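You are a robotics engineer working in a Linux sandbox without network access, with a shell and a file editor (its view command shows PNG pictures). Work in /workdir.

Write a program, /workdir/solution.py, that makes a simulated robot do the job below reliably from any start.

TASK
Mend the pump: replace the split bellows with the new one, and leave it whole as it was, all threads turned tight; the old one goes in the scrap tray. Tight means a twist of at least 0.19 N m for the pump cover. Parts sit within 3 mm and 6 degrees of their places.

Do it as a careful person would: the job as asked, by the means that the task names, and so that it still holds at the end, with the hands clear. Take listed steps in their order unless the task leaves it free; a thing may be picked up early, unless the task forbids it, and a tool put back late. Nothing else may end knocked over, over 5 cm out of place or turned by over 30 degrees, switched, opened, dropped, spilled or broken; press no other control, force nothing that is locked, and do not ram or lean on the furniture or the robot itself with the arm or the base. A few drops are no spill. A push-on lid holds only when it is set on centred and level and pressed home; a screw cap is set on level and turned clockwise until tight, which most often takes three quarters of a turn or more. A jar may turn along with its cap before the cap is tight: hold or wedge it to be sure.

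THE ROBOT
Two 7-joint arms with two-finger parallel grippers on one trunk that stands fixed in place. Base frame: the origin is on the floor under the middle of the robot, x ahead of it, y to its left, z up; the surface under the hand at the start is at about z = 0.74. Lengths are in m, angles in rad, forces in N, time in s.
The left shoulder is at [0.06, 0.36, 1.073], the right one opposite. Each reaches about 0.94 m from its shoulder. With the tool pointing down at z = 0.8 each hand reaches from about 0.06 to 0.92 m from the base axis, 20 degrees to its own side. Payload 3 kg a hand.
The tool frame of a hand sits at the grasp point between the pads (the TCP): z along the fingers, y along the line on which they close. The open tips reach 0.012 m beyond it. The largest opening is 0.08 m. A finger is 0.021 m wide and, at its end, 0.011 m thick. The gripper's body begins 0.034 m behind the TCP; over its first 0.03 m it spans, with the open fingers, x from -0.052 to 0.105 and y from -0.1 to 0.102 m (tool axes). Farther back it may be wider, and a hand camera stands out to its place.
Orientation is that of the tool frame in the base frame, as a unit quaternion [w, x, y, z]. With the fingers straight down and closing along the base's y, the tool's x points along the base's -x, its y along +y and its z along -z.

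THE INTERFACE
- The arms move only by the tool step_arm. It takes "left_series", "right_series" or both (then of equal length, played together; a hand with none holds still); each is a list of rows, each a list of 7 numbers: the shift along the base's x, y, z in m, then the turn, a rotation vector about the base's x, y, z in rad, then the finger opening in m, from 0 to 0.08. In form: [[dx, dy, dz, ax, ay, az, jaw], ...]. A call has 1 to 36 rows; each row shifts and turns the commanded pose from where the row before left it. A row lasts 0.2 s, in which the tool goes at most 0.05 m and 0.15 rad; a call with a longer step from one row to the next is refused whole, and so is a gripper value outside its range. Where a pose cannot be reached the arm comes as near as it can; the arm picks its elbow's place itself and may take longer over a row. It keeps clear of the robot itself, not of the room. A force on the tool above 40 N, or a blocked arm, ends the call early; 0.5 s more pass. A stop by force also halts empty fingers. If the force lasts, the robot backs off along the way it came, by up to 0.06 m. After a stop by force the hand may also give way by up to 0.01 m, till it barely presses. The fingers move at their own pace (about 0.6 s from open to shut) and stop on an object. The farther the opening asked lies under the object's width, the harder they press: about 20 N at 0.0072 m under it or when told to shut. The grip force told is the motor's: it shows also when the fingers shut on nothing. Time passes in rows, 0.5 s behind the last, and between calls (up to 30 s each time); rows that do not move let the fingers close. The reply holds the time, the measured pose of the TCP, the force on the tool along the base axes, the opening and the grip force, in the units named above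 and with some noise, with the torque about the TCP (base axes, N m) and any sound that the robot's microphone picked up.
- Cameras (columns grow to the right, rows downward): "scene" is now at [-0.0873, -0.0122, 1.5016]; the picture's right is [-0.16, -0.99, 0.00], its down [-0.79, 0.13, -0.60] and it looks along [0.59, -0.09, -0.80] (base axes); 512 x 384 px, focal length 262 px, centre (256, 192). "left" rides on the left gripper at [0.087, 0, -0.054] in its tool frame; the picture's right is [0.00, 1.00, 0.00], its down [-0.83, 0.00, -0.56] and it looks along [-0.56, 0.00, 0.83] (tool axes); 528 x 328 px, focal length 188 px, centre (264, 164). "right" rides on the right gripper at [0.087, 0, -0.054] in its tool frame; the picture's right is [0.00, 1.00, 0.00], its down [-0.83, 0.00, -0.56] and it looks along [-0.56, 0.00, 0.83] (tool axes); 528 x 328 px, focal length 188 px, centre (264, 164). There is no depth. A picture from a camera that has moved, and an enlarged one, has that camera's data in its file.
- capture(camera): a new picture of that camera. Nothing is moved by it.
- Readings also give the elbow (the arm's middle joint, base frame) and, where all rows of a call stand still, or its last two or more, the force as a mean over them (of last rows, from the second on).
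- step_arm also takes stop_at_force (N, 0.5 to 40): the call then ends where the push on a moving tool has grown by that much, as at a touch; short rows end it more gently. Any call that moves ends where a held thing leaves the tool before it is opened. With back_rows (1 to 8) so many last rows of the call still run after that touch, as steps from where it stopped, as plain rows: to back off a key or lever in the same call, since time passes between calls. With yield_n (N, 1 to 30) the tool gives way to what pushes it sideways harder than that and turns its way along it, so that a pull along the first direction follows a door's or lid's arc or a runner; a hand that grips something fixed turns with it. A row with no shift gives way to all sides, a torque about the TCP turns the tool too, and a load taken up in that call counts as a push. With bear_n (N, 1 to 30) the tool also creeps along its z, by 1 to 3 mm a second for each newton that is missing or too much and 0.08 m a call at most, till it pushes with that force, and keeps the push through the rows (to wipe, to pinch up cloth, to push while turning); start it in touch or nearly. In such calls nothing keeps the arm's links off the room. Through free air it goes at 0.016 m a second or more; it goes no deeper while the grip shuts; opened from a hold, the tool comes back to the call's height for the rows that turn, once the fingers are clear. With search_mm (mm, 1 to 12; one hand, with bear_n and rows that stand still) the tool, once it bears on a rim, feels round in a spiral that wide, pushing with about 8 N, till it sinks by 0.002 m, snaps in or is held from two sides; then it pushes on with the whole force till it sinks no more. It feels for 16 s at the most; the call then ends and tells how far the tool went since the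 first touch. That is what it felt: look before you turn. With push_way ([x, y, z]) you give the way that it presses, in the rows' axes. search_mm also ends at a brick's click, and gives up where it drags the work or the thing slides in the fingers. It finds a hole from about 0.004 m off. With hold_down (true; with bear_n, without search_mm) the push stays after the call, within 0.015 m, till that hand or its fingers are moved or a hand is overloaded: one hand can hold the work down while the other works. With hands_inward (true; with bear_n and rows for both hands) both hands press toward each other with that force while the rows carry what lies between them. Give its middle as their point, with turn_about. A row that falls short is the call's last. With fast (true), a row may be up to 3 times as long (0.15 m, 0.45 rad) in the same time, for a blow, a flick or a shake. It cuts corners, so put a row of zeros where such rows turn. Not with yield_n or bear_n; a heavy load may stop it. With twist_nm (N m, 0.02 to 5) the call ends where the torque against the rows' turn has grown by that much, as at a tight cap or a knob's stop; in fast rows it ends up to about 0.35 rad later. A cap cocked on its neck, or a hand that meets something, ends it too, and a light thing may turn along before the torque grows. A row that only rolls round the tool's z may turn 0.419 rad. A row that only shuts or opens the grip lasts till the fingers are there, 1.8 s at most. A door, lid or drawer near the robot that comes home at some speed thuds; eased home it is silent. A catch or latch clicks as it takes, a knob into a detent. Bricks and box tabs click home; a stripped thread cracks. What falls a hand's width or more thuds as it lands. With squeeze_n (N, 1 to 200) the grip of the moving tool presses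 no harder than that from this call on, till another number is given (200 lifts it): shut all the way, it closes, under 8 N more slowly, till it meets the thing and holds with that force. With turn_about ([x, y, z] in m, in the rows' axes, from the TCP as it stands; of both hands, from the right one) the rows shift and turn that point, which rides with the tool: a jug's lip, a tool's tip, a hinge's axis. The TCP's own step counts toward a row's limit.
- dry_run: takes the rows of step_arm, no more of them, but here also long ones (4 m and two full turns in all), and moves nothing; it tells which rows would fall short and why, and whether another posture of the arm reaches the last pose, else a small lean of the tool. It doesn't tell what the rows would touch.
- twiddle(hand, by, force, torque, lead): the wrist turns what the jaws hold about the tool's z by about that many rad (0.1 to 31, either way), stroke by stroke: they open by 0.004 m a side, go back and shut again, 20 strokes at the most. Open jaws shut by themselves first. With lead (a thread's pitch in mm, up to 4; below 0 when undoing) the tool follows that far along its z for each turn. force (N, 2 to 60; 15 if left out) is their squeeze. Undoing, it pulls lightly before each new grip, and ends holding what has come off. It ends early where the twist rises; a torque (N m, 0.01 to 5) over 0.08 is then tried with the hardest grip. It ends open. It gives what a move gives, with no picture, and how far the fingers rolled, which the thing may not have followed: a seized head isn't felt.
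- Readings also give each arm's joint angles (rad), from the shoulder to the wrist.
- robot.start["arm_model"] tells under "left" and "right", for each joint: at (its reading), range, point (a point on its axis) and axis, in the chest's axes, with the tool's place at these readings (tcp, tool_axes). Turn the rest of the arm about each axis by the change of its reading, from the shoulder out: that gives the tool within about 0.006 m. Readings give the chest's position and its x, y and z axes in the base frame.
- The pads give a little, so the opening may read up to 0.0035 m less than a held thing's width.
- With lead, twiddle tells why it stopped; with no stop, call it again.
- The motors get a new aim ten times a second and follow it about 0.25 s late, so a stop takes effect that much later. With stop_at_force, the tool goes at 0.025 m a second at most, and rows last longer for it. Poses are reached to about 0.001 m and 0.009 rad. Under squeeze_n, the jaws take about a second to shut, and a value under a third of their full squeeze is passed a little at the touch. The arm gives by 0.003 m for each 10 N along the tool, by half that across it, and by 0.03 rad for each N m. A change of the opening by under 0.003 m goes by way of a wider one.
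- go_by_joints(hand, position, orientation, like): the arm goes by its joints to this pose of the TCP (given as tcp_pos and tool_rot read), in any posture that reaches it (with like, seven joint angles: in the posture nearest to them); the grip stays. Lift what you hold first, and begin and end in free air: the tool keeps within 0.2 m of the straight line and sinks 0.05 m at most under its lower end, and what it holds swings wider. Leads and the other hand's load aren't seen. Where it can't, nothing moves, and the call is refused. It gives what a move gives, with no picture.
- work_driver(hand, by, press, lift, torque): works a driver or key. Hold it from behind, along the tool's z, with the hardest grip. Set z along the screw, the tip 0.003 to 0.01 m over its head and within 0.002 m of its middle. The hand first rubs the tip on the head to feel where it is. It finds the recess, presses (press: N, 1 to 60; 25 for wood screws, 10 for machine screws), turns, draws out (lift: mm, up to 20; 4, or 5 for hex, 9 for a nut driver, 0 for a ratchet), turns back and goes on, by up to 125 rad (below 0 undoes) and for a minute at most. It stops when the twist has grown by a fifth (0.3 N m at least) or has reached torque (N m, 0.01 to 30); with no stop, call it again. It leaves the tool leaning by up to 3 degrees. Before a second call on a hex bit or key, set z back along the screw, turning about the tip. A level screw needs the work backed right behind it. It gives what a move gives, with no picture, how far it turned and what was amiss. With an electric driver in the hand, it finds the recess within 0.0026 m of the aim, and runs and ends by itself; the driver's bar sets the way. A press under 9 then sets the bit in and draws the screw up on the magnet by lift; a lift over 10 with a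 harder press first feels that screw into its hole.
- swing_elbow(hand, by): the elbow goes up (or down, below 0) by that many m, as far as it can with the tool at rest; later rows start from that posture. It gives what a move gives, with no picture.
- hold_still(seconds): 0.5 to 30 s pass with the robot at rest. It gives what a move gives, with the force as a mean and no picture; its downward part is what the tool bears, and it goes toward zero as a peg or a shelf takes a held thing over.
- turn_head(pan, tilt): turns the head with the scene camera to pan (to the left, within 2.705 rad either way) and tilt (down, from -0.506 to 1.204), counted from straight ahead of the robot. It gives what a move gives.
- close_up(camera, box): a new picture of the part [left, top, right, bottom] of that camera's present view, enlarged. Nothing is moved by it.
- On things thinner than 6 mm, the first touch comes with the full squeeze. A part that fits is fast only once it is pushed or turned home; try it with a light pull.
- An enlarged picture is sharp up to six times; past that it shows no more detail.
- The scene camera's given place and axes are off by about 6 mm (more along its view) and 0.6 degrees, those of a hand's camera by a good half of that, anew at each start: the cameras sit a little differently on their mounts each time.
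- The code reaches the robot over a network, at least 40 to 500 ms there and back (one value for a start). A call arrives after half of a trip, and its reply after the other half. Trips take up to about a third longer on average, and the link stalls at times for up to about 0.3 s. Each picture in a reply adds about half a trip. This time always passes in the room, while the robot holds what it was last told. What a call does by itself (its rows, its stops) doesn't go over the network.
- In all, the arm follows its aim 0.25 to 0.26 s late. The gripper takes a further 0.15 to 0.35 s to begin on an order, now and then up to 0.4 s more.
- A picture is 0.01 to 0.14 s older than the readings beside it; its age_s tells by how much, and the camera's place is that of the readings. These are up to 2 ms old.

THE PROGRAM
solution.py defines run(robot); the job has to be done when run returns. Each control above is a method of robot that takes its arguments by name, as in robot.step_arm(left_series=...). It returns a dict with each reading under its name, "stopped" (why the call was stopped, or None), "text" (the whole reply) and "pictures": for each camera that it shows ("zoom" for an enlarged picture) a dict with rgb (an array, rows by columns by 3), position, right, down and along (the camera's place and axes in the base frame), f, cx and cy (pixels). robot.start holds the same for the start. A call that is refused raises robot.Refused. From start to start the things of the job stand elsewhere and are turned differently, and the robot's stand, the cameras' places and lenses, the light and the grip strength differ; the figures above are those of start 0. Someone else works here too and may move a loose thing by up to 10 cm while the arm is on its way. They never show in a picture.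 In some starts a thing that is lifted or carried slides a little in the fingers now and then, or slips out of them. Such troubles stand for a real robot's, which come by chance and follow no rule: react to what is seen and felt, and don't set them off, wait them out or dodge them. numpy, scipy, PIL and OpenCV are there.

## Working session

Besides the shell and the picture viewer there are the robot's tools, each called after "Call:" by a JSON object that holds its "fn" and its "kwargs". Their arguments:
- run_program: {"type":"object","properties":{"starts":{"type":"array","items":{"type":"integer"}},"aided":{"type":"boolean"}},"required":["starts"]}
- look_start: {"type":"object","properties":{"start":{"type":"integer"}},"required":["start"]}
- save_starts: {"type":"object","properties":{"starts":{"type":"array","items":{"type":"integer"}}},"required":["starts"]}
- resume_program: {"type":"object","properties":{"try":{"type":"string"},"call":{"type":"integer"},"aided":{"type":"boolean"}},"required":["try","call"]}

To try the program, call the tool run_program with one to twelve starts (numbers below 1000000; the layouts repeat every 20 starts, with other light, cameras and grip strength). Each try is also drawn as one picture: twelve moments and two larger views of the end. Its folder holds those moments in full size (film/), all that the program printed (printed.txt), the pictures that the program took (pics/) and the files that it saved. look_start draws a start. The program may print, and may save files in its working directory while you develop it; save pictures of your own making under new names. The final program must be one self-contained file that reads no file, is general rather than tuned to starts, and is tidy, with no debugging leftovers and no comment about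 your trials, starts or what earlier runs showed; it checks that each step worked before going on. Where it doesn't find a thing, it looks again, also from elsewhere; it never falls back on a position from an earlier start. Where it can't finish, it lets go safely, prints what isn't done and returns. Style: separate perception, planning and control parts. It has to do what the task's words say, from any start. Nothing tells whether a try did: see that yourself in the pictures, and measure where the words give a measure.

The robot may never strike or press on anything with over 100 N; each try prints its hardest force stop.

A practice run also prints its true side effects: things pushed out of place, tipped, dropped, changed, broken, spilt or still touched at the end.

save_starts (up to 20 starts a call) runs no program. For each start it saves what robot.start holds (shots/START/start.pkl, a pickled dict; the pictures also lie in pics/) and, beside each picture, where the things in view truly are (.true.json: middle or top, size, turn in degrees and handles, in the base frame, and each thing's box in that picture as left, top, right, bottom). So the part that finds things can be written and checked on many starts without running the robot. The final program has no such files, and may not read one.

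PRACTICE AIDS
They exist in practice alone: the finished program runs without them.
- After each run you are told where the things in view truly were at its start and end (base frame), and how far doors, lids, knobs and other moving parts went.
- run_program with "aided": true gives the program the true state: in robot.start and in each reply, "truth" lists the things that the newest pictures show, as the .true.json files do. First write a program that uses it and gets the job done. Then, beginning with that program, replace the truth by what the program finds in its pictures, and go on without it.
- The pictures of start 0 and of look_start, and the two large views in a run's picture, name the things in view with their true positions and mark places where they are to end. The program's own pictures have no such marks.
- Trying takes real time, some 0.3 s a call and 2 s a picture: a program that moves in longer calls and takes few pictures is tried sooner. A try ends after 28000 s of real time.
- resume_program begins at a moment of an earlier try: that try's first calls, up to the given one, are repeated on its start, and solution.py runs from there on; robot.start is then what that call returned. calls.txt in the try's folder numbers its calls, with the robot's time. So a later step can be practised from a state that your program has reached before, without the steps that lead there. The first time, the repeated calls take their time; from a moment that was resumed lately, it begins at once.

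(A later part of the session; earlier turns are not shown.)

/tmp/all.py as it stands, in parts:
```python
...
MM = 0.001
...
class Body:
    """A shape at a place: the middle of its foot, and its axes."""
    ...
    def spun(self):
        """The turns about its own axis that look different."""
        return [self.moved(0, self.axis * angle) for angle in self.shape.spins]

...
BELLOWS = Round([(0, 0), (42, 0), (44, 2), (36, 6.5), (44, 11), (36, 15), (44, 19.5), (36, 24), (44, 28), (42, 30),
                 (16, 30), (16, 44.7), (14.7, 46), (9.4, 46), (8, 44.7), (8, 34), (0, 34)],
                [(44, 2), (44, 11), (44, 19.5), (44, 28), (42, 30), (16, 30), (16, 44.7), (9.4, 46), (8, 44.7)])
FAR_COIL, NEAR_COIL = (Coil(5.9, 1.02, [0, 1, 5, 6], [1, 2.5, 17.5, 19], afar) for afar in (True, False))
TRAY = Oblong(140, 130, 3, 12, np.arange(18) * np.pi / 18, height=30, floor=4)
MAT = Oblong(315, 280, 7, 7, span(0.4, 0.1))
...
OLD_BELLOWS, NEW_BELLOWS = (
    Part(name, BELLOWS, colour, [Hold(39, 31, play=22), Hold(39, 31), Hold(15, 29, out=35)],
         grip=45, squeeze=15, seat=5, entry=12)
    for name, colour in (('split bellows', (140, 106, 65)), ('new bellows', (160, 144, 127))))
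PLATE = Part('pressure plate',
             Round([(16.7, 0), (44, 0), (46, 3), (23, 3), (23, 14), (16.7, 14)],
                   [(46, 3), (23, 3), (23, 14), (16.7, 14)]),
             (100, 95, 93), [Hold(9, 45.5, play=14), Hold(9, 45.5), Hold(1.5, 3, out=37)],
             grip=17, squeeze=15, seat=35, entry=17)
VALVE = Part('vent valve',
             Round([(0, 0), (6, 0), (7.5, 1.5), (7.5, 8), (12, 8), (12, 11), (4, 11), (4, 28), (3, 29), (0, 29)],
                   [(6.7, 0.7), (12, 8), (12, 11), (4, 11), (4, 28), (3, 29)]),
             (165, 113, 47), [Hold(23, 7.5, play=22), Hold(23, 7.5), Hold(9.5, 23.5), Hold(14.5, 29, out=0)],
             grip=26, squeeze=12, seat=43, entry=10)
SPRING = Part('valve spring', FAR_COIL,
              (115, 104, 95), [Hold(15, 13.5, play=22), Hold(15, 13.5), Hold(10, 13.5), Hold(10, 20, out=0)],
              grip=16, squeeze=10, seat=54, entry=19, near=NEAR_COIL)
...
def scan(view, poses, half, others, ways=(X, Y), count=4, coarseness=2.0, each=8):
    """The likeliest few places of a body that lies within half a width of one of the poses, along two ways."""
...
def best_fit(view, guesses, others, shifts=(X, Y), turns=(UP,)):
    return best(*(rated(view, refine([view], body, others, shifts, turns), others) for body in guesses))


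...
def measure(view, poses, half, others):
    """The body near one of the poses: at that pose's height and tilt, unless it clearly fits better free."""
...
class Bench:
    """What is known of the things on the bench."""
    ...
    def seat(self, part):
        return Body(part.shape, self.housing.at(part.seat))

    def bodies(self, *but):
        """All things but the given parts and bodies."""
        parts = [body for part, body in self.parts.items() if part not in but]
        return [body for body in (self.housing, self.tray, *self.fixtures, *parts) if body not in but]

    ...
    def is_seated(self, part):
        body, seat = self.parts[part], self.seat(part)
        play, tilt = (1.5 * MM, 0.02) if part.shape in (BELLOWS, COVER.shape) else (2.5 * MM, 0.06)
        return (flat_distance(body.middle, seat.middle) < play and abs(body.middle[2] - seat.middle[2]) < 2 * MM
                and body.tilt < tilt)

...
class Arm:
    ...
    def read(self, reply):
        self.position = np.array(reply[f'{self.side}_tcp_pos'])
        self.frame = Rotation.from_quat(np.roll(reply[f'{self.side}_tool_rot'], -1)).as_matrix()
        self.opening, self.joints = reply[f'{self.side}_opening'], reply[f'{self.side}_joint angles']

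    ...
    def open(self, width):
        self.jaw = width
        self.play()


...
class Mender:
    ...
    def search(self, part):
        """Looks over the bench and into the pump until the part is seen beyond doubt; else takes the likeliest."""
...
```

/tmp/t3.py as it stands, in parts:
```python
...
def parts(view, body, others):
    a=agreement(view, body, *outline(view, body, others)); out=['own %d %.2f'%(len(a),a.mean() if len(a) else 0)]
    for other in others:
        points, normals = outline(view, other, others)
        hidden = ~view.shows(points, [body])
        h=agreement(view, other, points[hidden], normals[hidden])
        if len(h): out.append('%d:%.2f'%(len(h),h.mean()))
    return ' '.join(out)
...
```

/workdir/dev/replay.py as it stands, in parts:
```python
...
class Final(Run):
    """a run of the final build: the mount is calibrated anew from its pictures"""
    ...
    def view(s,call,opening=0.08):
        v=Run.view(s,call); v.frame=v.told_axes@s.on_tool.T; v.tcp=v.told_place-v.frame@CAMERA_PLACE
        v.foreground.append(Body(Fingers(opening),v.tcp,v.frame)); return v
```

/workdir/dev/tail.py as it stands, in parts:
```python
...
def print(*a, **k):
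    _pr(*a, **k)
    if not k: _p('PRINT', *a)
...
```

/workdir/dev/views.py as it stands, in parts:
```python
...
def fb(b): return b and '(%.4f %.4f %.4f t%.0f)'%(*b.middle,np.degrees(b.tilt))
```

```bash
cd /workdir; cat > /tmp/r.py <<'EOF'
exec(open('/workdir/dev/replay.py').read()); exec(open('/workdir/dev/sv.py').read().split('def draw')[1].split('def getrun')[0].join(['def draw','']))
r=Final('048_start43',[0.63,-0.07,0.75]); h=r.pump.foot
b=Bench(r.pump,Body(MAT,[h[0],h[1]-0.24,0.74]),Body(TRAY,[h[0],h[1]+0.3,0.74]),Body(BELLOWS,[h[0]+0.2,h[1]+0.3,0.74]))
b.parts={p:b.seat(p) for p in (NEW_BELLOWS,PLATE,VALVE)}
for part,c1,c2 in ((PLATE,290,291),(VALVE,316,317),(SPRING,341,342),(SPRING,344,345),(VALVE,374,375),(SPRING,402,403),(SPRING,405,406),(VALVE,437,438),(SPRING,462,463)):
    v=r.view(c2); o=b.bodies(b.housing)
    f=best_fit(v,scan(v,[b.housing],4*MM,o),o,turns=()); b.housing=f.body
    v=r.view(c1); o=b.bodies(part,*([SPRING] if part is not SPRING else []))
    f=measure(v,b.seat(part).spun(),0.012,o); b.parts[part]=f.body
    rest=best_fit(v,scan(v,b.seat(part).spun(),0.012,o,count=5,coarseness=part.shape.fineness),o)
    print(c1,part.name,fb(f.body),round(f.support,2),'off',np.round((f.body.middle-b.seat(part).middle)*1000,1),'resting',np.round((rest.body.middle-b.seat(part).middle)*1000,1),round(rest.support,2),b.is_seated(part))
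    if part is SPRING:
        n=measure(v,Body(NEAR_COIL,b.seat(part).foot).spun(),0.005,o); print('        near',np.round((n.body.middle-b.seat(part).middle)*1000,1),round(n.support,2),round(np.degrees(n.body.tilt)))
EOF
python3 /tmp/r.py
```

```text
calibrated [12, 14, 16, 18, 20] (0.6299 -0.0695 0.7903 t0) 0.7 [ 4.5  1.5 -0.4 -0.6  3.3 -0.9]
290 pressure plate (0.6300 -0.0697 0.7921 t0) 0.91 off [-0.4 -0.6  0. ] resting [-0.4 -0.6  0. ] 0.91 True
316 vent valve (0.6307 -0.0689 0.8076 t0) 0.85 off [0.1 0.3 0. ] resting [0.1 0.3 0. ] 0.85 True
341 valve spring (0.6293 -0.0686 0.8164 t3) 0.68 off [-1.4  0.6  2.3] resting [-0.1  0.5  0. ] 0.59 False
        near [1.1 0.2 0. ] 0.51 0
344 valve spring (0.6294 -0.0684 0.8164 t2) 0.65 off [-1.2  0.6  2.3] resting [0.  0.8 0. ] 0.58 False
        near [-0.2  0.5  0. ] 0.54 0
374 vent valve (0.6305 -0.0684 0.8076 t0) 0.84 off [-0.3  0.4  0. ] resting [-0.3  0.4  0. ] 0.84 True
402 valve spring (0.6310 -0.0688 0.8141 t0) 0.58 off [0.5 0.1 0. ] resting [0.5 0.1 0. ] 0.58 True
        near [-0.  -0.3  0. ] 0.53 0
405 valve spring (0.6291 -0.0690 0.8167 t3) 0.67 off [-1.5 -0.1  2.6] resting [ 0.  -0.1  0. ] 0.58 False
        near [-0.2 -0.2  0. ] 0.55 0
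437 vent valve (0.6307 -0.0691 0.8076 t0) 0.86 off [ 0.2 -0.2  0. ] resting [ 0.2 -0.2  0. ] 0.86 True
462 valve spring (0.6300 -0.0691 0.8141 t0) 0.58 off [-0.5 -0.   0. ] resting [-0.5 -0.   0. ] 0.58 True
        near [-1.1 -0.3  0. ] 0.55 0
```

```bash
cd /workdir; python3 - <<'EOF'
import glob,re,collections,numpy as np
n=collections.Counter()
for f in sorted(glob.glob('runs/0[34]*/log.txt')):
    L=open(f).read().split('\n'); part=None
    for i,l in enumerate(L):
        m=re.search(r'\] (FIND|PICK) (.*) (left|right)',l)
        if m: part=m.group(1)+' '+m.group(2)
        if 'SEARCH' in l: part=None
        m=re.search(r'  measure \(.*tilt (\S+)\) sup (\S+) d \[(.*)\]',l)
        if m and part:
            d=np.array(m.group(3).split(),float); s=float(m.group(2))
            if s>0.4:
                n[part]+=1
                if abs(d[2])>0.05:
                    t=next((x for x in L[i:i+12] if '-> find' in x),'')[-80:] if part.startswith('FIND') else ''
                    print(f[5:-8],part,l[:9],'tilt',m.group(1),'sup',s,d,t)
print(n)
EOF
```

```text
030_start3 PICK pump cover [53 80]   tilt 0.8 sup 0.68 [ 0.1 -0.1  0.4] 
030_start3 FIND pump button [71 110]  tilt 0.4 sup 0.82 [-0.7  0.2  0.6] > find ([0.6297, -0.0693, 0.8188], 'tilt 0', ('truth', [0.63, -0.07, 0.818], 0))
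030_start3 PICK vent valve [173 345] tilt 115.7 sup 0.76 [-0.1 -0.1 -0.4] 
030_start3 PICK vent valve [206 396] tilt 55.8 sup 0.68 [-0.2 -1.   0.3] 
030_start3 PICK vent valve [231 441] tilt 115.9 sup 0.77 [ 0.2  0.4 -1.3] 
030_start3 FIND pressure plate [290 528] tilt 0.4 sup 0.92 [-0.8  1.1  1.1] > find ([0.6296, -0.0685, 0.793], 'tilt 0', ('truth', [0.63, -0.069, 0.792], 0))
030_start3 FIND split bellows [315 564] tilt 0.4 sup 0.76 [-1.   0.6  0.8]  find ([0.6294, -0.069, 0.7787], 'tilt 0', ('truth', [0.629, -0.069, 0.778], 0))
030_start3 PICK new bellows [358 639] tilt 0.1 sup 0.78 [-0.1 -0.   0.5] 
030_start3 PICK vent valve [416 726] tilt 0.0 sup 0.77 [ 0.7 -0.2 -0.5] 
030_start3 FIND valve spring [436 754] tilt 1.6 sup 0.82 [ 1.7 -0.3 -3. ]  find ([0.5922, -0.2023, 0.7482], 'tilt 2', ('truth', [0.591, -0.203, 0.75], 0))
030_start3 PICK pump button [567 1015 tilt 0.2 sup 0.7 [ 0.1  0.  -0.4] 
030_start3 PICK pump cover [593 1051 tilt 0.5 sup 0.67 [-0.2  0.2  0.4] 
030_start9 PICK pump cover [52 88]   tilt 0.5 sup 0.72 [-0.2  0.3  0.3] 
030_start9 PICK valve spring [138 286] tilt 13.6 sup 0.64 [ 0.9 -0.5 -2.6] 
030_start9 PICK valve spring [155 329] tilt 13.8 sup 0.66 [ 1.1 -0.5 -2.7] 
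031_start10 FIND pump cover [126 202] tilt 174.2 sup 0.71 [-0.2 -2.6 -4.4] nd ([0.6345, -0.0714, 0.7971], 'tilt 174', ('truth', [0.646, -0.189, 0.759], 7))
031_start11 FIND pump cover [107 164] tilt 176.1 sup 0.73 [ 1.6 -1.  -2.5] nd ([0.4351, -0.0679, 0.7999], 'tilt 176', ('truth', [0.504, -0.355, 0.753], 0))
031_start11 FIND pump cover [124 181] tilt 176.9 sup 0.79 [ 0.1  0.1 -0.3] ind ([0.435, -0.0675, 0.7996], 'tilt 177', ('truth', [0.504, -0.355, 0.753], 0))
031_start11 FIND pressure plate [256 414] tilt 0.1 sup 0.91 [0.6 0.9 0.6] find ([0.4304, -0.0689, 0.7935], 'tilt 0', ('truth', [0.431, -0.069, 0.792], 0))
031_start11 PICK pressure plate [304 493] tilt 18.3 sup 0.64 [-0.4 -0.2  0.8] 
031_start11 PICK split bellows [328 535] tilt 0.2 sup 0.77 [-0.2  0.3  0.5] 
031_start11 FIND new bellows [377 652] tilt 0.1 sup 0.74 [-6.1 -4.7  0.8] > find ([0.5816, 0.0737, 0.7647], 'tilt 0', ('truth', [0.582, 0.073, 0.763], 0))
031_start12 FIND pump cover [84 123]  tilt 177.0 sup 0.65 [1.6 4.  1.6] nd ([0.5316, -0.117, 0.7994], 'tilt 177', ('truth', [0.563, -0.228, 0.779], 30))
032_start10 FIND pump cover [68 94]   tilt 0.3 sup 0.74 [ 0.  -0.  -1.2] > find ([0.63, -0.0713, 0.8195], 'tilt 0', ('truth', [0.631, -0.071, 0.819], 0))
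032_start10 PICK pump cover [99 131]  tilt 0.7 sup 0.71 [-0.1  0.2  0.4] 
032_start10 FIND pump cover [294 524] tilt 62.3 sup 0.66 [-1.9  6.5 10.1] ind ([0.7566, -0.3063, 0.8182], 'tilt 62', ('truth', [0.66, -0.152, 0.789], 46))
032_start10 FIND pump cover [373 550] tilt 64.0 sup 0.68 [-3.8 -3.9  5.7] ind ([0.7567, -0.3294, 0.8239], 'tilt 64', ('truth', [0.66, -0.152, 0.789], 46))
032_start10 FIND pump cover [434 588] tilt 63.2 sup 0.7 [-1.4 -4.3  3. ] find ([0.754, -0.3276, 0.8269], 'tilt 63', ('truth', [0.66, -0.152, 0.789], 46))
032_start10 PICK pump cover [464 594] tilt 63.6 sup 0.67 [  7.4   0.7 -12.7] 
032_start11 PICK pump cover [56 75]   tilt 0.7 sup 0.65 [-0.4 -0.1  0.4] 
032_start11 FIND pressure plate [183 286] tilt 0.3 sup 0.91 [-1.1  0.3  0.8]  find ([0.4288, -0.0695, 0.7928], 'tilt 0', ('truth', [0.429, -0.07, 0.792], 0))
032_start11 PICK split bellows [213 334] tilt 0.3 sup 0.8 [-0.1 -0.2  0.6] 
032_start12 PICK pump cover [63 84]   tilt 0.5 sup 0.65 [ 0.1 -0.1  0.6] 
032_start12 FIND pump button [136 202] tilt 0.3 sup 0.8 [-1.3  1.1  0.9] find ([0.5285, -0.1188, 0.8198], 'tilt 0', ('truth', [0.529, -0.119, 0.818], 0))
032_start12 PICK pump button [142 216] tilt 0.1 sup 0.75 [ 0.  -0.2 -0.6] 
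032_start12 FIND pressure plate [210 325] tilt 0.2 sup 0.94 [-1.6  0.8  1. ] find ([0.5281, -0.1192, 0.7936], 'tilt 0', ('truth', [0.529, -0.119, 0.792], 0))
032_start12 FIND split bellows [238 363] tilt 0.3 sup 0.73 [-0.4  1.5  0.7]  find ([0.5294, -0.1184, 0.7793], 'tilt 0', ('truth', [0.53, -0.119, 0.778], 0))
032_start12 PICK split bellows [289 492] tilt 45.5 sup 0.72 [-0.2  0.5 -0.6] 
032_start12 FIND split bellows [338 567] tilt 0.4 sup 0.73 [-0.2  0.6  0.7] > find ([0.4607, 0.1127, 0.7685], 'tilt 0', ('truth', [0.461, 0.113, 0.767], 0))
032_start12 FIND new bellows [341 571] tilt 0.2 sup 0.72 [-2.1  2.7  0.8] > find ([0.6278, 0.1316, 0.7645], 'tilt 0', ('truth', [0.628, 0.131, 0.763], 0))
035_start10 FIND pressure plate [155 212] tilt 0.1 sup 0.94 [ 0.2 -1.1  0.8] [156 212]    -> find ([0.6297, -0.0709, 0.7931], 'tilt 0', None)
035_start10 PICK split bellows [181 251] tilt 0.1 sup 0.72 [-0.2 -0.   0.5] 
035_start11 FIND pump button [78 103]  tilt 0.2 sup 0.79 [-1.4  0.7  0.7] [79 103]    -> find ([0.4284, -0.0691, 0.8197], 'tilt 0', None)
035_start11 PICK pump button [84 112]  tilt 0.1 sup 0.75 [ 0.5  0.3 -0.5] 
035_start11 FIND pressure plate [156 211] tilt 0.2 sup 0.91 [-0.9  0.3  0.7] [157 211]    -> find ([0.4289, -0.0694, 0.7935], 'tilt 0', None)
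035_start11 PICK split bellows [187 254] tilt 0.2 sup 0.79 [-0.1 -0.   0.5] 
035_start11 PICK new bellows [217 294] tilt 0.1 sup 0.78 [-0.3 -0.   0.8] 
035_start11 PICK new bellows [220 298] tilt 0.1 sup 0.73 [-0.1  0.  -0.6] 
035_start11 PICK new bellows [243 327] tilt 0.2 sup 0.8 [-0.4 -0.   0.6] 
035_start11 PICK pressure plate [269 359] tilt 0.1 sup 0.8 [-0.5 -0.5  0.5] 
035_start11 PICK pump cover [375 489] tilt 0.4 sup 0.7 [0.1 0.3 0.7] 
035_start11 FIND split bellows [433 576] tilt 0.2 sup 0.74 [-0.1 -0.4  0.7] [433 576]    -> find ([0.4404, 0.1256, 0.7685], 'tilt 0', None)
035_start12 FIND pump button [82 108]  tilt 0.3 sup 0.8 [-0.5  0.6  0.7] [83 108]    -> find ([0.5293, -0.1194, 0.8192], 'tilt 0', None)
035_start12 FIND pressure plate [172 230] tilt 0.4 sup 0.93 [-1.9  1.4  1.2] [173 230]    -> find ([0.5279, -0.1186, 0.7934], 'tilt 0', None)
035_start12 PICK pressure plate [175 234] tilt 0.3 sup 0.92 [-0.2 -0.2 -0.4] 
035_start12 FIND split bellows [197 262] tilt 0.4 sup 0.73 [-1.3  0.9  0.7] [198 262]    -> find ([0.5286, -0.119, 0.779], 'tilt 0', None)
035_start12 PICK new bellows [228 309] tilt 0.2 sup 0.75 [-0.1  0.1  0.6] 
035_start12 FIND new bellows [249 336] tilt 0.4 sup 0.74 [-0.1  0.   0.5] [250 336]    -> find ([0.528, -0.1192, 0.7791], 'tilt 0', None)
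035_start12 FIND pressure plate [275 368] tilt 0.4 sup 0.91 [-0.5 -0.1  0.9] [276 368]    -> find ([0.5281, -0.1187, 0.7934], 'tilt 0', None)
035_start12 FIND valve spring [328 437] tilt 2.1 sup 0.72 [-0.4  0.2  1.3] [329 437]    -> find ([0.529, -0.119, 0.8153], 'tilt 2', None)
035_start12 FIND pump button [354 469] tilt 0.3 sup 0.81 [ 0.1 -0.6  0.8] [355 469]    -> find ([0.5295, -0.122, 0.8191], 'tilt 0', None)
035_start12 PICK pump cover [359 475] tilt 0.3 sup 0.71 [-0.2 -0.   0.4] 
035_start12 FIND split bellows [432 575] tilt 0.5 sup 0.71 [-0.3 -0.   0.5] [432 575]    -> find ([0.4592, 0.1117, 0.7679], 'tilt 1', None)
035_start13 PICK pressure plate [160 261] tilt 0.1 sup 0.93 [-0.4 -0.1  0.5] 
035_start8 PICK pump cover [350 460] tilt 0.4 sup 0.71 [ 0.3 -0.1  0.4] 
035_start9 PICK pump cover [55 88]   tilt 0.4 sup 0.74 [-0.1 -0.   0.4] 
036_start14 FIND pressure plate [142 211] tilt 0.2 sup 0.95 [-0.2 -0.8  0.7] [143 211]    -> find ([0.5302, -0.1205, 0.793], 'tilt 0', None)
036_start14 FIND split bellows [165 244] tilt 0.3 sup 0.76 [-0.6 -0.5  0.6] [166 244]    -> find ([0.5297, -0.1203, 0.7789], 'tilt 0', None)
036_start14 FIND new bellows [196 288] tilt 0.2 sup 0.73 [0.9 0.7 0.8] [196 288]    -> find ([0.6588, 0.1144, 0.7642], 'tilt 0', None)
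036_start14 PICK pump cover [322 452] tilt 0.2 sup 0.74 [-0.3 -0.   0.6] 
036_start15 PICK pump cover [59 88]   tilt 0.3 sup 0.71 [-0.3  0.2  0.4] 
036_start15 FIND pressure plate [161 254] tilt 0.2 sup 0.95 [-0.7 -1.5  0.7] [162 254]    -> find ([0.6291, -0.2215, 0.7928], 'tilt 0', None)
036_start15 FIND split bellows [190 297] tilt 0.2 sup 0.75 [-0.2 -1.7  0.7] [191 297]    -> find ([0.6296, -0.2218, 0.7789], 'tilt 0', None)
036_start15 PICK vent valve [274 428] tilt 0.2 sup 0.78 [-0.2 -0.   0.7] 
036_start15 PICK pump button [329 505] tilt 0.1 sup 0.74 [-0.4  0.1  0.4] 
036_start16 PICK pump cover [59 91]   tilt 0.4 sup 0.69 [-0.5  0.1  0.4] 
036_start16 FIND pressure plate [160 263] tilt 0.2 sup 0.93 [-0.1 -0.9  0.6] [161 263]    -> find ([0.5295, -0.0709, 0.7923], 'tilt 0', None)
036_start16 PICK split bellows [193 316] tilt 0.2 sup 0.8 [0.1 0.3 0.4] 
036_start17 PICK pump cover [57 77]   tilt 0.5 sup 0.72 [-0.  -0.1  0.5] 
036_start17 FIND pump button [83 112]  tilt 0.2 sup 0.82 [0.1 0.3 0.6] [84 112]    -> find ([0.4303, -0.2196, 0.8183], 'tilt 0', None)
036_start17 FIND pressure plate [154 224] tilt 0.2 sup 0.94 [0.2 0.5 0.9] [155 224]    -> find ([0.4304, -0.2193, 0.7923], 'tilt 0', None)
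036_start17 PICK pressure plate [160 233] tilt 0.2 sup 0.81 [ 0.5  0.1 -0.4] 
036_start17 PICK split bellows [180 265] tilt 0.3 sup 0.78 [-0.3  0.1  0.5] 
036_start17 PICK new bellows [206 304] tilt 0.1 sup 0.71 [-0.3  0.2  0.6] 
036_start18 FIND pump button [76 120]  tilt 0.1 sup 0.77 [-3.1 -0.2  0.9] [77 120]    -> find ([0.6268, -0.0199, 0.8184], 'tilt 0', None)
036_start18 FIND pressure plate [159 261] tilt 0.1 sup 0.93 [-3.1 -0.7  1.1] [160 261]    -> find ([0.6268, -0.0204, 0.7924], 'tilt 0', None)
036_start18 FIND split bellows [184 300] tilt 0.2 sup 0.76 [-3.3 -0.4  0.6] [185 300]    -> find ([0.6266, -0.0201, 0.7779], 'tilt 0', None)
036_start18 PICK pressure plate [261 434] tilt 0.1 sup 0.73 [-0.4  0.3  0.6] 
036_start18 PICK pump cover [379 603] tilt 0.3 sup 0.66 [-0.   0.1  0.4] 
036_start19 FIND new bellows [229 326] tilt 0.0 sup 0.79 [ 0.   0.  -0.9] [230 326]    -> find ([0.4309, -0.1691, 0.7773], 'tilt 0', None)
036_start19 PICK vent valve [258 361] tilt 0.2 sup 0.84 [ 0.6  0.2 -0.8] 
036_start19 PICK pump button [305 421] tilt 0.1 sup 0.78 [ 0.6  0.  -0.5] 
036_start20 FIND pressure plate [157 227] tilt 0.1 sup 0.95 [-0.3  1.3  0.7] [158 227]    -> find ([0.4796, -0.2182, 0.7925], 'tilt 0', None)
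036_start20 PICK split bellows [184 269] tilt 0.1 sup 0.77 [0.  0.2 0.4] 
036_start20 PICK pump cover [333 467] tilt 0.3 sup 0.75 [-0.1 -0.2  0.5] 
036_start20 FIND pump cover [360 501] tilt 0.3 sup 0.76 [ 0.3 -0.1 -0.5] [361 501]    -> find ([0.4798, -0.2195, 0.8189], 'tilt 0', None)
036_start21 PICK pump cover [59 84]   tilt 0.4 sup 0.68 [ 0.  -0.1  0.6] 
036_start21 FIND pressure plate [159 240] tilt 0.2 sup 0.92 [-1.6 -0.1  0.7] [160 240]    -> find ([0.5781, -0.0198, 0.7922], 'tilt 0', None)
036_start21 PICK split bellows [186 282] tilt 0.2 sup 0.81 [-0.1  0.1  0.5] 
036_start21 FIND new bellows [224 339] tilt 0.0 sup 0.73 [-0.3 -3.1  0.8] [224 339]    -> find ([0.7031, 0.1461, 0.7633], 'tilt 0', None)
036_start21 PICK pump button [330 492] tilt 0.1 sup 0.77 [ 0.2 -0.1 -0.6] 
036_start22 PICK pump button [86 137]  tilt 0.3 sup 0.79 [-0.1  0.1  0.4] 
036_start22 FIND pressure plate [152 252] tilt 0.3 sup 0.89 [-1.4  0.   1. ] [153 252]    -> find ([0.4287, -0.0696, 0.7934], 'tilt 0', None)
036_start22 PICK pressure plate [157 261] tilt 0.4 sup 0.8 [ 0.7 -0.  -0.6] 
036_start22 FIND split bellows [175 289] tilt 0.4 sup 0.72 [-1.  -0.1  0.6] [176 289]    -> find ([0.4291, -0.0697, 0.7791], 'tilt 0', None)
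036_start22 PICK new bellows [202 339] tilt 0.3 sup 0.71 [-0.6 -0.   0.6] 
036_start22 FIND new bellows [222 370] tilt 0.4 sup 0.77 [0.1 0.2 0.8] [223 370]    -> find ([0.4288, -0.0691, 0.7791], 'tilt 0', None)
036_start22 PICK pressure plate [231 382] tilt 0.2 sup 0.77 [-0.2  0.   0.5] 
036_start22 FIND pressure plate [253 413] tilt 0.3 sup 0.89 [-0.2  0.1  0.8] [254 413]    -> find ([0.4281, -0.0687, 0.7932], 'tilt 0', None)
036_start22 FIND pump button [331 530] tilt 0.4 sup 0.83 [-0.1  0.6  0.6] [332 530]    -> find ([0.43, -0.0689, 0.819], 'tilt 0', None)
036_start22 PICK pump cover [339 542] tilt 0.4 sup 0.69 [-0.3 -0.1  0.5] 
036_start23 PICK pump cover [58 86]   tilt 0.6 sup 0.71 [-0.1  0.2  0.3] 
036_start23 FIND pressure plate [153 238] tilt 0.1 sup 0.94 [ 0.2 -0.1  0.7] [154 238]    -> find ([0.6302, -0.0701, 0.7922], 'tilt 0', None)
036_start23 PICK split bellows [178 280] tilt 0.2 sup 0.78 [-0.2  0.2  0.6] 
036_start23 PICK new bellows [216 342] tilt 0.1 sup 0.73 [-0.2 -0.1  0.7] 
036_start23 PICK pressure plate [247 390] tilt 0.0 sup 0.75 [-0.3  0.   0.6] 
036_start23 FIND pressure plate [269 418] tilt 0.1 sup 0.93 [-0.3 -0.3  0.7] [270 418]    -> find ([0.6303, -0.0703, 0.7923], 'tilt 0', None)
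036_start23 PICK pump cover [361 544] tilt 0.2 sup 0.74 [-0.3  0.1  0.8] 
037_start10 PICK pump button [81 116]  tilt 0.1 sup 0.82 [-0.3 -0.   0.5] 
037_start10 FIND pump button [160 266] tilt 103.3 sup 0.47 [ 5.1  1.6 -2.2]  ([0.5404, -0.2871, 0.7658], 'tilt 102', ('truth', [0.542, -0.287, 0.764], 101))
037_start10 FIND pump button [169 279] tilt 101.3 sup 0.81 [ 0.8  0.1 -1.2] d ([0.5411, -0.287, 0.7647], 'tilt 101', ('truth', [0.542, -0.287, 0.764], 101))
037_start11 PICK pump button [86 117]  tilt 0.2 sup 0.81 [-0.2  0.5  0.5] 
037_start11 FIND pressure plate [195 304] tilt 0.2 sup 0.91 [ 0.  -0.   0.8] > find ([0.4299, -0.0698, 0.7931], 'tilt 0', ('truth', [0.43, -0.07, 0.792], 0))
037_start11 FIND pressure plate [214 330] tilt 4.7 sup 0.45 [-3.  -2.5 -8.2] 
037_start11 PICK pressure plate [239 368] tilt 14.2 sup 0.81 [ 0.5 -0.5 -1.1] 
037_start11 FIND split bellows [285 430] tilt 0.3 sup 0.74 [-0.4 -0.1  0.8] -> find ([0.4295, -0.0699, 0.779], 'tilt 0', ('truth', [0.43, -0.07, 0.778], 0))
037_start11 PICK pressure plate [351 533] tilt 0.2 sup 0.81 [-0.3  0.2  0.8] 
037_start11 FIND pressure plate [370 557] tilt 0.2 sup 0.91 [0.3 0.3 0.8] find ([0.4303, -0.0689, 0.7928], 'tilt 0', ('truth', [0.431, -0.069, 0.792], 0))
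037_start11 PICK pump button [440 649] tilt 0.1 sup 0.77 [ 0.5 -0.  -0.9] 
037_start11 PICK pump button [467 691] tilt 179.1 sup 0.99 [0.  0.2 0.4] 
037_start11 PICK pump button [470 698] tilt 179.8 sup 0.97 [-0.1 -0.1 -0.3] 
037_start12 FIND pump button [77 106]  tilt 0.4 sup 0.81 [ 1.8 -0.1  0.9]  find ([0.5317, -0.1201, 0.8195], 'tilt 0', ('truth', [0.532, -0.12, 0.818], 0))
037_start12 PICK pump button [82 116]  tilt 0.3 sup 0.73 [ 0.2  0.3 -0.6] 
037_start12 FIND pressure plate [237 386] tilt 0.4 sup 0.93 [ 1.6 -0.3  0.7]  find ([0.5315, -0.1203, 0.7931], 'tilt 0', ('truth', [0.532, -0.12, 0.792], 0))
037_start12 FIND split bellows [271 443] tilt 0.5 sup 0.71 [2.  0.  0.6]  -> find ([0.5319, -0.12, 0.779], 'tilt 0', ('truth', [0.532, -0.12, 0.778], 0))
037_start12 FIND split bellows [297 483] tilt 0.5 sup 0.72 [-0.2 -0.2  0.6] -> find ([0.4599, 0.1121, 0.7679], 'tilt 1', ('truth', [0.46, 0.112, 0.767], 0))
037_start12 PICK new bellows [339 572] tilt 0.1 sup 0.76 [-0.1  0.   0.2] 
038_start10 PICK pump button [133 224] tilt 158.0 sup 0.83 [ 0.1 -0.2 -0.6] 
038_start10 PICK pump button [160 261] tilt 178.9 sup 0.98 [0.  0.2 0.5] 
< truncated lines 140-153 >
...553 904] tilt 0.2 sup 0.76 [-0.8 -0.6  0.7] 
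038_start13 PICK pressure plate [172 338] tilt 0.1 sup 0.93 [-0.3  0.1  0.6] 
038_start13 PICK split bellows [224 438] tilt 0.2 sup 0.78 [-0.1 -0.1  0.5] 
038_start13 PICK new bellows [258 502] tilt 0.1 sup 0.75 [-0.2 -0.   0.6] 
038_start13 PICK pump button [740 1756 tilt 178.2 sup 0.53 [ 4.3 -1.   1.3] 
038_start13 FIND pump button [753 1778 tilt 176.7 sup 0.6 [-2.   0.2 -0.3] d ([0.5957, -0.5491, 0.7541], 'tilt 177', ('truth', [0.65, -0.054, 0.811], 103))
038_start13 PICK pump button [757 1785 tilt 171.2 sup 0.62 [ 1.  -0.2  2.8] 
038_start13 FIND pump button [770 1807 tilt 174.2 sup 0.58 [ 1.6  2.9 -2.7] d ([0.5967, -0.5484, 0.7515], 'tilt 174', ('truth', [0.65, -0.054, 0.811], 103))
038_start13 PICK pump button [792 1841 tilt 172.2 sup 0.54 [-0.1  1.2  3.2] 
038_start13 PICK pump button [804 1864 tilt 177.7 sup 0.52 [ 1.  -1.7  1.4] 
038_start13 PICK pump button [807 1872 tilt 178.0 sup 0.57 [2.4 0.7 2. ] 
038_start13 FIND pump button [816 1886 tilt 174.4 sup 0.61 [-3.1  1.  -1.6] d ([0.5965, -0.5486, 0.7515], 'tilt 174', ('truth', [0.65, -0.054, 0.811], 103))
039_start12 PICK pump cover [58 80]   tilt 0.7 sup 0.69 [-0.   0.1  0.3] 
039_start12 FIND pump button [138 213] tilt 0.4 sup 0.81 [-0.2  1.2  0.9]  find ([0.5296, -0.1188, 0.8197], 'tilt 0', ('truth', [0.53, -0.119, 0.818], 0))
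039_start12 PICK pump button [141 221] tilt 0.3 sup 0.8 [ 0.1  0.4 -0.5] 
039_start12 FIND pressure plate [222 337] tilt 0.4 sup 0.93 [-0.3  1.2  1.2]  find ([0.5296, -0.1188, 0.7937], 'tilt 0', ('truth', [0.53, -0.119, 0.792], 0))
039_start12 PICK pressure plate [225 342] tilt 0.3 sup 0.9 [-0.1 -0.1 -0.5] 
039_start12 FIND split bellows [248 372] tilt 0.4 sup 0.74 [0.4 0.8 0.9]  find ([0.5303, -0.1192, 0.7794], 'tilt 0', ('truth', [0.53, -0.119, 0.778], 0))
039_start12 PICK split bellows [254 381] tilt 0.4 sup 0.77 [-0.1 -0.  -0.5] 
039_start12 FIND split bellows [267 399] tilt 1.9 sup 0.49 [-9.  -0.3 -3.2] 
039_start12 FIND split bellows [325 538] tilt 177.0 sup 0.63 [-1.9 -0.1 -0.1] 
039_start12 PICK split bellows [429 819] tilt 39.6 sup 0.69 [ 0.2 -0.2 -0.5] 
039_start12 FIND new bellows [485 909] tilt 0.1 sup 0.74 [-2.5  2.3  0.9] > find ([0.6275, 0.1311, 0.7644], 'tilt 0', ('truth', [0.628, 0.131, 0.763], 0))
039_start12 PICK new bellows [542 1042 tilt 0.2 sup 0.69 [ 0.3 -0.  -0.6] 
039_start12 FIND new bellows [562 1067 tilt 0.4 sup 0.75 [-0.1  0.1  0.6] find ([0.5304, -0.1183, 0.7793], 'tilt 0', ('truth', [0.531, -0.118, 0.778], 0))
039_start12 FIND new bellows [581 1089 tilt 0.4 sup 0.71 [-0.  0.  1.]  find ([0.5311, -0.1203, 0.7795], 'tilt 0', ('truth', [0.531, -0.12, 0.778], 0))
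039_start12 FIND pressure plate [603 1117 tilt 0.3 sup 0.93 [-0.5  0.   0.8] find ([0.5302, -0.1209, 0.7934], 'tilt 0', ('truth', [0.531, -0.121, 0.792], 0))
039_start12 PICK pump button [665 1195 tilt 0.2 sup 0.77 [-0.6  0.3  0.5] 
039_start12 FIND pump button [684 1219 tilt 0.3 sup 0.79 [-0.5 -0.1  1.1]  find ([0.5307, -0.1197, 0.8195], 'tilt 0', ('truth', [0.531, -0.12, 0.818], 0))
039_start12 PICK pump cover [691 1227 tilt 0.3 sup 0.64 [-0.   0.1  0.4] 
039_start12 FIND split bellows [762 1325 tilt 0.4 sup 0.75 [-0.2  0.1  0.6] > find ([0.4582, 0.1121, 0.7682], 'tilt 0', ('truth', [0.458, 0.112, 0.767], 0))
039_start14 PICK pump cover [54 76]   tilt 0.5 sup 0.69 [ 0.2 -0.1  0.4] 
039_start14 FIND pump button [120 188] tilt 0.1 sup 0.77 [0.1 0.6 0.8]  find ([0.5304, -0.1192, 0.8199], 'tilt 0', ('truth', [0.53, -0.119, 0.818], 0))
039_start14 PICK pump button [125 197] tilt 0.0 sup 0.73 [ 0.6  0.1 -0.5] 
039_start14 FIND pressure plate [192 297] tilt 0.1 sup 0.94 [0.3 0.7 0.9] > find ([0.5306, -0.119, 0.7937], 'tilt 0', ('truth', [0.53, -0.119, 0.792], 0))
039_start14 PICK split bellows [217 337] tilt 0.2 sup 0.79 [-0.2 -0.2  0.7] 
039_start14 FIND split bellows [285 461] tilt 0.2 sup 0.74 [0.3 3.3 1.6] > find ([0.4526, 0.0678, 0.7685], 'tilt 0', ('truth', [0.452, 0.067, 0.767], 0))
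039_start14 FIND new bellows [288 465] tilt 0.1 sup 0.74 [0.9 0.9 0.8] > find ([0.6588, 0.1144, 0.7646], 'tilt 0', ('truth', [0.658, 0.114, 0.763], 0))
039_start15 PICK pressure plate [184 314] tilt 0.1 sup 0.91 [-0.3  0.2  0.6] 
039_start15 PICK split bellows [210 357] tilt 0.2 sup 0.81 [-0.2 -0.1  0.4] 
039_start15 FIND split bellows [226 383] tilt 1.1 sup 0.49 [-8.7  0.3 -3.5] 
039_start15 PICK new bellows [270 490] tilt 0.1 sup 0.75 [-0.3 -0.1  0.7] 
039_start15 PICK pressure plate [380 672] tilt 20.2 sup 0.75 [ 0.5 -0.1 -0.5] 
039_start15 FIND new bellows [397 698] tilt 0.2 sup 0.79 [-0.1 -0.   0.7] > find ([0.6307, -0.2195, 0.779], 'tilt 0', ('truth', [0.631, -0.22, 0.778], 0))
039_start15 PICK pressure plate [402 705] tilt 0.1 sup 0.84 [-0.3  0.   0.7] 
039_start15 FIND pressure plate [422 733] tilt 0.2 sup 0.95 [-0.1 -0.   1.1] find ([0.6304, -0.2184, 0.7932], 'tilt 0', ('truth', [0.631, -0.218, 0.792], 0))
039_start15 PICK pump button [478 815] tilt 0.1 sup 0.8 [-0.  -0.3  0.6] 
039_start15 FIND pump button [501 848] tilt 0.2 sup 0.84 [-1.1 -0.4  0.7] find ([0.6311, -0.2195, 0.8192], 'tilt 0', ('truth', [0.632, -0.219, 0.818], 0))
039_start15 PICK pump cover [601 1035 tilt 0.3 sup 0.72 [-0.  -0.1  0.9] 
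040_start15 PICK vent valve [226 378] tilt 0.1 sup 0.82 [-0.1  0.1  0.6] 
040_start15 FIND pressure plate [319 570] tilt 0.1 sup 0.95 [-0.4  1.   0.9] -> find ([0.6294, -0.219, 0.793], 'tilt 0', ('truth', [0.63, -0.219, 0.792], 0))
040_start15 PICK split bellows [372 669] tilt 0.2 sup 0.79 [-0.1  0.1  0.5] 
040_start15 FIND split bellows [386 693] tilt 3.2 sup 0.77 [-2.6  5.3  2.9] > find ([0.6274, -0.2137, 0.781], 'tilt 3', ('truth', [0.628, -0.214, 0.78], 3))
040_start15 PICK new bellows [413 741] tilt 0.0 sup 0.75 [-0.1  0.1  0.5] 
040_start15 FIND new bellows [429 766] tilt 0.1 sup 0.78 [ 0.1 -0.1  0.9] find ([0.6307, -0.2189, 0.7788], 'tilt 0', ('truth', [0.631, -0.219, 0.778], 0))
040_start15 FIND pressure plate [456 803] tilt 0.1 sup 0.94 [0.  0.1 0.7] -> find ([0.63, -0.2188, 0.7928], 'tilt 0', ('truth', [0.63, -0.219, 0.792], 0))
040_start15 PICK valve spring [509 880] tilt 0.5 sup 0.59 [-2.4  0.1  2.5] 
040_start15 FIND pump button [587 998] tilt 0.1 sup 0.85 [-0.1 -0.1  0.9] find ([0.6304, -0.2191, 0.8189], 'tilt 0', ('truth', [0.631, -0.219, 0.818], 0))
040_start15 PICK pump cover [594 1008 tilt 0.3 sup 0.7 [-0.3 -0.1  0.5] 
040_start17 PICK pump cover [58 76]   tilt 0.5 sup 0.68 [-0.1 -0.3  0.6] 
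040_start17 PICK pump button [82 112]  tilt 0.2 sup 0.79 [-0.4  0.1  0.5] 
041_start16 PICK valve spring [278 714] tilt 90.7 sup 0.56 [ 0.4  1.2 -0.5] 
041_start17 PICK pump button [82 122]  tilt 0.1 sup 0.75 [-0.5  0.2  0.3] 
041_start17 FIND valve spring [270 656] tilt 2.5 sup 0.69 [ 1.4 -0.2 -2.9]  find ([0.4119, -0.2993, 0.7578], 'tilt 2', ('truth', [0.411, -0.299, 0.76], 0))
041_start17 PICK vent valve [412 998] tilt 0.1 sup 0.86 [ 0.1 -0.  -0.8] 
041_start17 FIND pressure plate [432 1025 tilt 0.3 sup 0.95 [ 0.7 -1.   0.8] find ([0.4309, -0.2208, 0.7924], 'tilt 0', ('truth', [0.431, -0.221, 0.792], 0))
041_start17 PICK split bellows [463 1072 tilt 0.2 sup 0.8 [-0.2  0.   0.4] 
041_start17 FIND split bellows [482 1099 tilt 0.3 sup 0.77 [ 0.5 -0.1 -1.8] > find ([0.4071, 0.0156, 0.7668], 'tilt 0', ('truth', [0.407, 0.016, 0.767], 0))
041_start17 PICK new bellows [487 1110 tilt 0.1 sup 0.74 [-0.2 -0.3  0.8] 
041_start17 PICK pressure plate [513 1146 tilt 0.2 sup 0.8 [-0.2  0.3  0.4] 
041_start17 FIND valve spring [560 1206 tilt 0.7 sup 0.84 [ 1.4 -0.2 -3.1] > find ([0.3434, -0.5397, 0.7488], 'tilt 1', ('truth', [0.343, -0.54, 0.75], 0))
041_start18 PICK vent valve [265 513] tilt 0.0 sup 0.79 [-0.6 -0.4  0.7] 
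041_start18 PICK vent valve [286 552] tilt 0.1 sup 0.82 [-0.6  0.3  0.9] 
041_start18 FIND pressure plate [306 583] tilt 0.1 sup 0.93 [-0.6  0.   0.7]  find ([0.6294, -0.0195, 0.7916], 'tilt 0', ('truth', [0.63, -0.019, 0.792], 0))
041_start18 FIND split bellows [332 623] tilt 0.2 sup 0.75 [-0.4 -0.1  0.6] > find ([0.6296, -0.0196, 0.7775], 'tilt 0', ('truth', [0.63, -0.02, 0.778], 0))
041_start18 PICK new bellows [375 711] tilt 0.2 sup 0.76 [-0.4  0.1  0.9] 
042_start22 PICK pump cover [65 98]   tilt 0.6 sup 0.67 [-0.4  0.1  0.6] 
042_start22 FIND pressure plate [170 279] tilt 0.4 sup 0.89 [-1.7  1.3  0.9] find ([0.4284, -0.0683, 0.7933], 'tilt 0', ('truth', [0.429, -0.068, 0.792], 0))
042_start22 FIND split bellows [194 317] tilt 0.3 sup 0.71 [-1.8  2.2  0.6] find ([0.4282, -0.0674, 0.7789], 'tilt 0', ('truth', [0.428, -0.068, 0.778], 0))
042_start22 FIND new bellows [221 365] tilt 0.3 sup 0.75 [-0.4  4.   0.7] -> find ([0.584, 0.1649, 0.7641], 'tilt 0', ('truth', [0.584, 0.165, 0.763], 0))
042_start22 PICK new bellows [226 376] tilt 0.2 sup 0.71 [ 0.1 -0.1 -0.5] 
042_start22 FIND new bellows [241 401] tilt 0.3 sup 0.77 [0.2 0.  0.8] > find ([0.429, -0.0695, 0.7791], 'tilt 0', ('truth', [0.429, -0.07, 0.778], 0))
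042_start22 PICK pressure plate [250 414] tilt 0.2 sup 0.74 [-0.1 -0.   0.7] 
042_start22 FIND pressure plate [269 442] tilt 0.3 sup 0.89 [-0.2  0.2  0.6]  find ([0.4278, -0.0692, 0.793], 'tilt 0', ('truth', [0.428, -0.069, 0.792], 0))
042_start22 PICK pump cover [394 628] tilt 0.4 sup 0.67 [-0.3 -0.3  0.5] 
042_start5 PICK pressure plate [161 276] tilt 0.0 sup 0.92 [-0.2  0.1  0.5] 
042_start5 FIND split bellows [185 313] tilt 0.1 sup 0.76 [-0.  -1.1  0.7]  find ([0.5302, -0.1207, 0.7786], 'tilt 0', ('truth', [0.53, -0.121, 0.778], 0))
042_start5 FIND new bellows [226 388] tilt 0.1 sup 0.65 [-4.6 -0.   0.9] > find ([0.7804, 0.1035, 0.7639], 'tilt 0', ('truth', [0.781, 0.104, 0.763], 0))
044_start26 FIND pump button [80 132]  tilt 0.3 sup 0.78 [-0.6  0.3  1. ] > find ([0.5293, -0.0696, 0.8193], 'tilt 0', ('truth', [0.53, -0.07, 0.818], 0))
044_start26 PICK pump button [86 149]  tilt 0.1 sup 0.77 [ 0.2 -0.1 -0.6] 
044_start26 FIND pressure plate [165 288] tilt 0.3 sup 0.9 [-0.7 -0.2  1.2] > find ([0.5292, -0.0702, 0.7932], 'tilt 0', ('truth', [0.53, -0.07, 0.792], 0))
044_start26 PICK pressure plate [170 298] tilt 0.3 sup 0.77 [ 0.7 -0.3 -0.4] 
044_start26 FIND split bellows [194 334] tilt 0.4 sup 0.74 [-0.2 -0.3  0.8] > find ([0.5297, -0.0703, 0.7788], 'tilt 0', ('truth', [0.53, -0.07, 0.778], 0))
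044_start26 PICK new bellows [239 420] tilt 0.1 sup 0.73 [-0.3  0.2  0.8] 
044_start28 FIND pump cover [75 112]  tilt 0.2 sup 0.78 [-0.3  0.3 -1. ] > find ([0.5594, -0.4194, 0.7527], 'tilt 0', ('truth', [0.56, -0.42, 0.753], 0))
044_start28 FIND valve spring [125 204] tilt 2.4 sup 0.78 [ 0.6  0.2 -1.3] > find ([0.4196, -0.329, 0.7476], 'tilt 2', ('truth', [0.419, -0.329, 0.75], 0))
044_start28 PICK pressure plate [155 258] tilt 0.2 sup 0.8 [-0.3 -0.3  0.4] 
044_start28 PICK split bellows [178 300] tilt 0.2 sup 0.79 [0.1 0.1 0.4] 
046_start10 FIND pressure plate [153 234] tilt 0.2 sup 0.96 [-2.3  0.6  0.7] find ([0.6273, -0.0691, 0.7928], 'tilt 0', ('truth', [0.628, -0.069, 0.792], 0))
046_start10 PICK split bellows [179 278] tilt 0.2 sup 0.79 [-0.6 -0.1  0.5] 
046_start10 FIND pressure plate [313 455] tilt 0.2 sup 0.93 [-1.3  0.   0.7]  find ([0.6269, -0.0697, 0.7927], 'tilt 0', ('truth', [0.628, -0.07, 0.792], 0))
046_start10 FIND vent valve [337 486] tilt 0.4 sup 0.86 [-1.2 -1.9 -6.5] find ([0.6287, -0.0692, 0.8068], 'tilt 0', ('truth', [0.628, -0.069, 0.807], 0))
046_start10 PICK vent valve [460 629] tilt 0.1 sup 0.8 [-0.5  0.1  1. ] 
046_start10 PICK pump button [562 748] tilt 0.1 sup 0.71 [-0.3  0.1  0.5] 
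046_start10 FIND valve spring [693 1000 tilt 1.0 sup 0.66 [-3.7 -1.2  3.8]  find ([0.6246, -0.0692, 0.818], 'tilt 1', ('truth', [0.628, -0.069, 0.814], 0))
046_start10 PICK pump button [959 1402 tilt 0.1 sup 0.75 [-0.3  0.1  0.6] 
046_start10 PICK pump button [1230 188 tilt 101.2 sup 0.76 [-0.3 -0.   1. ] 
046_start10 FIND pump button [1263 193 tilt 0.1 sup 0.78 [-8.2 -4.1  3.9] -> find ([0.5455, -0.31, 0.7526], 'tilt 0', ('truth', [0.546, -0.31, 0.752], 0))
046_start3 PICK pump cover [58 89]   tilt 0.9 sup 0.67 [-0.3 -0.2  0.6] 
046_start3 FIND pump button [83 126]  tilt 0.5 sup 0.83 [ 0.8 -0.4  0.5] -> find ([0.6312, -0.07, 0.8185], 'tilt 0', ('truth', [0.631, -0.07, 0.818], 0))
046_start3 FIND pressure plate [161 263] tilt 0.5 sup 0.92 [ 0.9 -0.2  0.9]  find ([0.6313, -0.0697, 0.7927], 'tilt 0', ('truth', [0.631, -0.07, 0.792], 0))
046_start3 FIND split bellows [184 300] tilt 0.5 sup 0.75 [ 1.2 -0.3  0.7]  find ([0.6317, -0.0698, 0.7785], 'tilt 1', ('truth', [0.631, -0.07, 0.778], 0))
046_start3 PICK pump button [493 715] tilt 0.4 sup 0.7 [ 0.3 -0.2 -0.4] 
046_start3 PICK pump button [568 856] tilt 0.3 sup 0.72 [ 0.2 -0.4 -0.4] 
046_start3 PICK pump button [614 954] tilt 37.9 sup 0.75 [-0.2 -0.1 -0.5] 
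046_start3 PICK pump button [719 1097 tilt 0.3 sup 0.75 [-0.4  0.  -0.6] 
046_start3 PICK pump button [761 1186 tilt 40.4 sup 0.75 [ 0.2  0.2 -0.7] 
046_start3 PICK pump button [794 1234 tilt 0.3 sup 0.68 [ 0.2  0.  -0.4] 
046_start3 FIND pump button [822 1304 tilt 44.1 sup 0.75 [ 0.4 -0.4 -1.1] nd ([0.6388, -0.0644, 0.8256], 'tilt 44', ('truth', [0.639, -0.064, 0.825], 45))
046_start3 PICK pump button [865 1362 tilt 0.3 sup 0.7 [ 0.2 -0.1 -0.5] 
046_start3 PICK pump button [1014 163 tilt 0.3 sup 0.75 [-0.2 -0.  -0.5] 
046_start3 PICK pump button [1066 173 tilt 38.6 sup 0.76 [ 0.3 -0.1 -0.5] 
046_start3 PICK pump button [1098 178 tilt 0.4 sup 0.71 [ 0.2 -0.2 -0.4] 
047_start10 FIND pressure plate [155 235] tilt 0.2 sup 0.94 [-0.7 -0.7  0.7]  find ([0.6289, -0.0705, 0.7934], 'tilt 0', ('truth', [0.63, -0.071, 0.792], 0))
047_start10 PICK pressure plate [251 390] tilt 0.1 sup 0.75 [-0.4 -0.1  0.8] 
047_start3 PICK pump cover [58 90]   tilt 0.7 sup 0.68 [-0.3  0.2  0.5] 
047_start3 FIND pump cover [78 121]  tilt 0.1 sup 0.77 [-0.1  0.5 -1.4]  find ([0.7127, -0.3593, 0.7532], 'tilt 0', ('truth', [0.712, -0.36, 0.753], 0))
047_start3 FIND pump button [81 126]  tilt 0.3 sup 0.82 [ 2.1 -0.8  0.7]  find ([0.6325, -0.0704, 0.8184], 'tilt 0', ('truth', [0.632, -0.07, 0.818], 0))
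047_start3 PICK vent valve [141 234] tilt 0.1 sup 0.79 [-0.7 -0.1  0.5] 
047_start3 FIND pressure plate [160 262] tilt 0.3 sup 0.93 [ 1.7 -0.6  1.2]  find ([0.6322, -0.0702, 0.7927], 'tilt 0', ('truth', [0.632, -0.07, 0.792], 0))
047_start3 PICK pressure plate [163 269] tilt 0.3 sup 0.89 [-0.1 -0.2 -0.6] 
047_start3 FIND split bellows [185 300] tilt 0.3 sup 0.77 [ 1.8 -0.6  0.6]  find ([0.6323, -0.0701, 0.7781], 'tilt 0', ('truth', [0.632, -0.07, 0.778], 0))
047_start3 FIND new bellows [224 369] tilt 0.1 sup 0.77 [-1.8  1.4  1.1] -> find ([0.702, 0.1148, 0.7636], 'tilt 0', ('truth', [0.702, 0.114, 0.763], 0))
Counter({'FIND pump cover': 347, 'PICK pump button': 249, 'FIND pump button': 214, 'FIND valve spring': 212, 'PICK valve spring': 209, 'FIND pressure plate': 196, 'PICK pressure plate': 188, 'PICK vent valve': 178, 'PICK pump cover': 175, 'FIND vent valve': 166, 'FIND split bellows': 113, 'PICK split bellows': 92, 'FIND new bellows': 92, 'PICK new bellows': 88})
```

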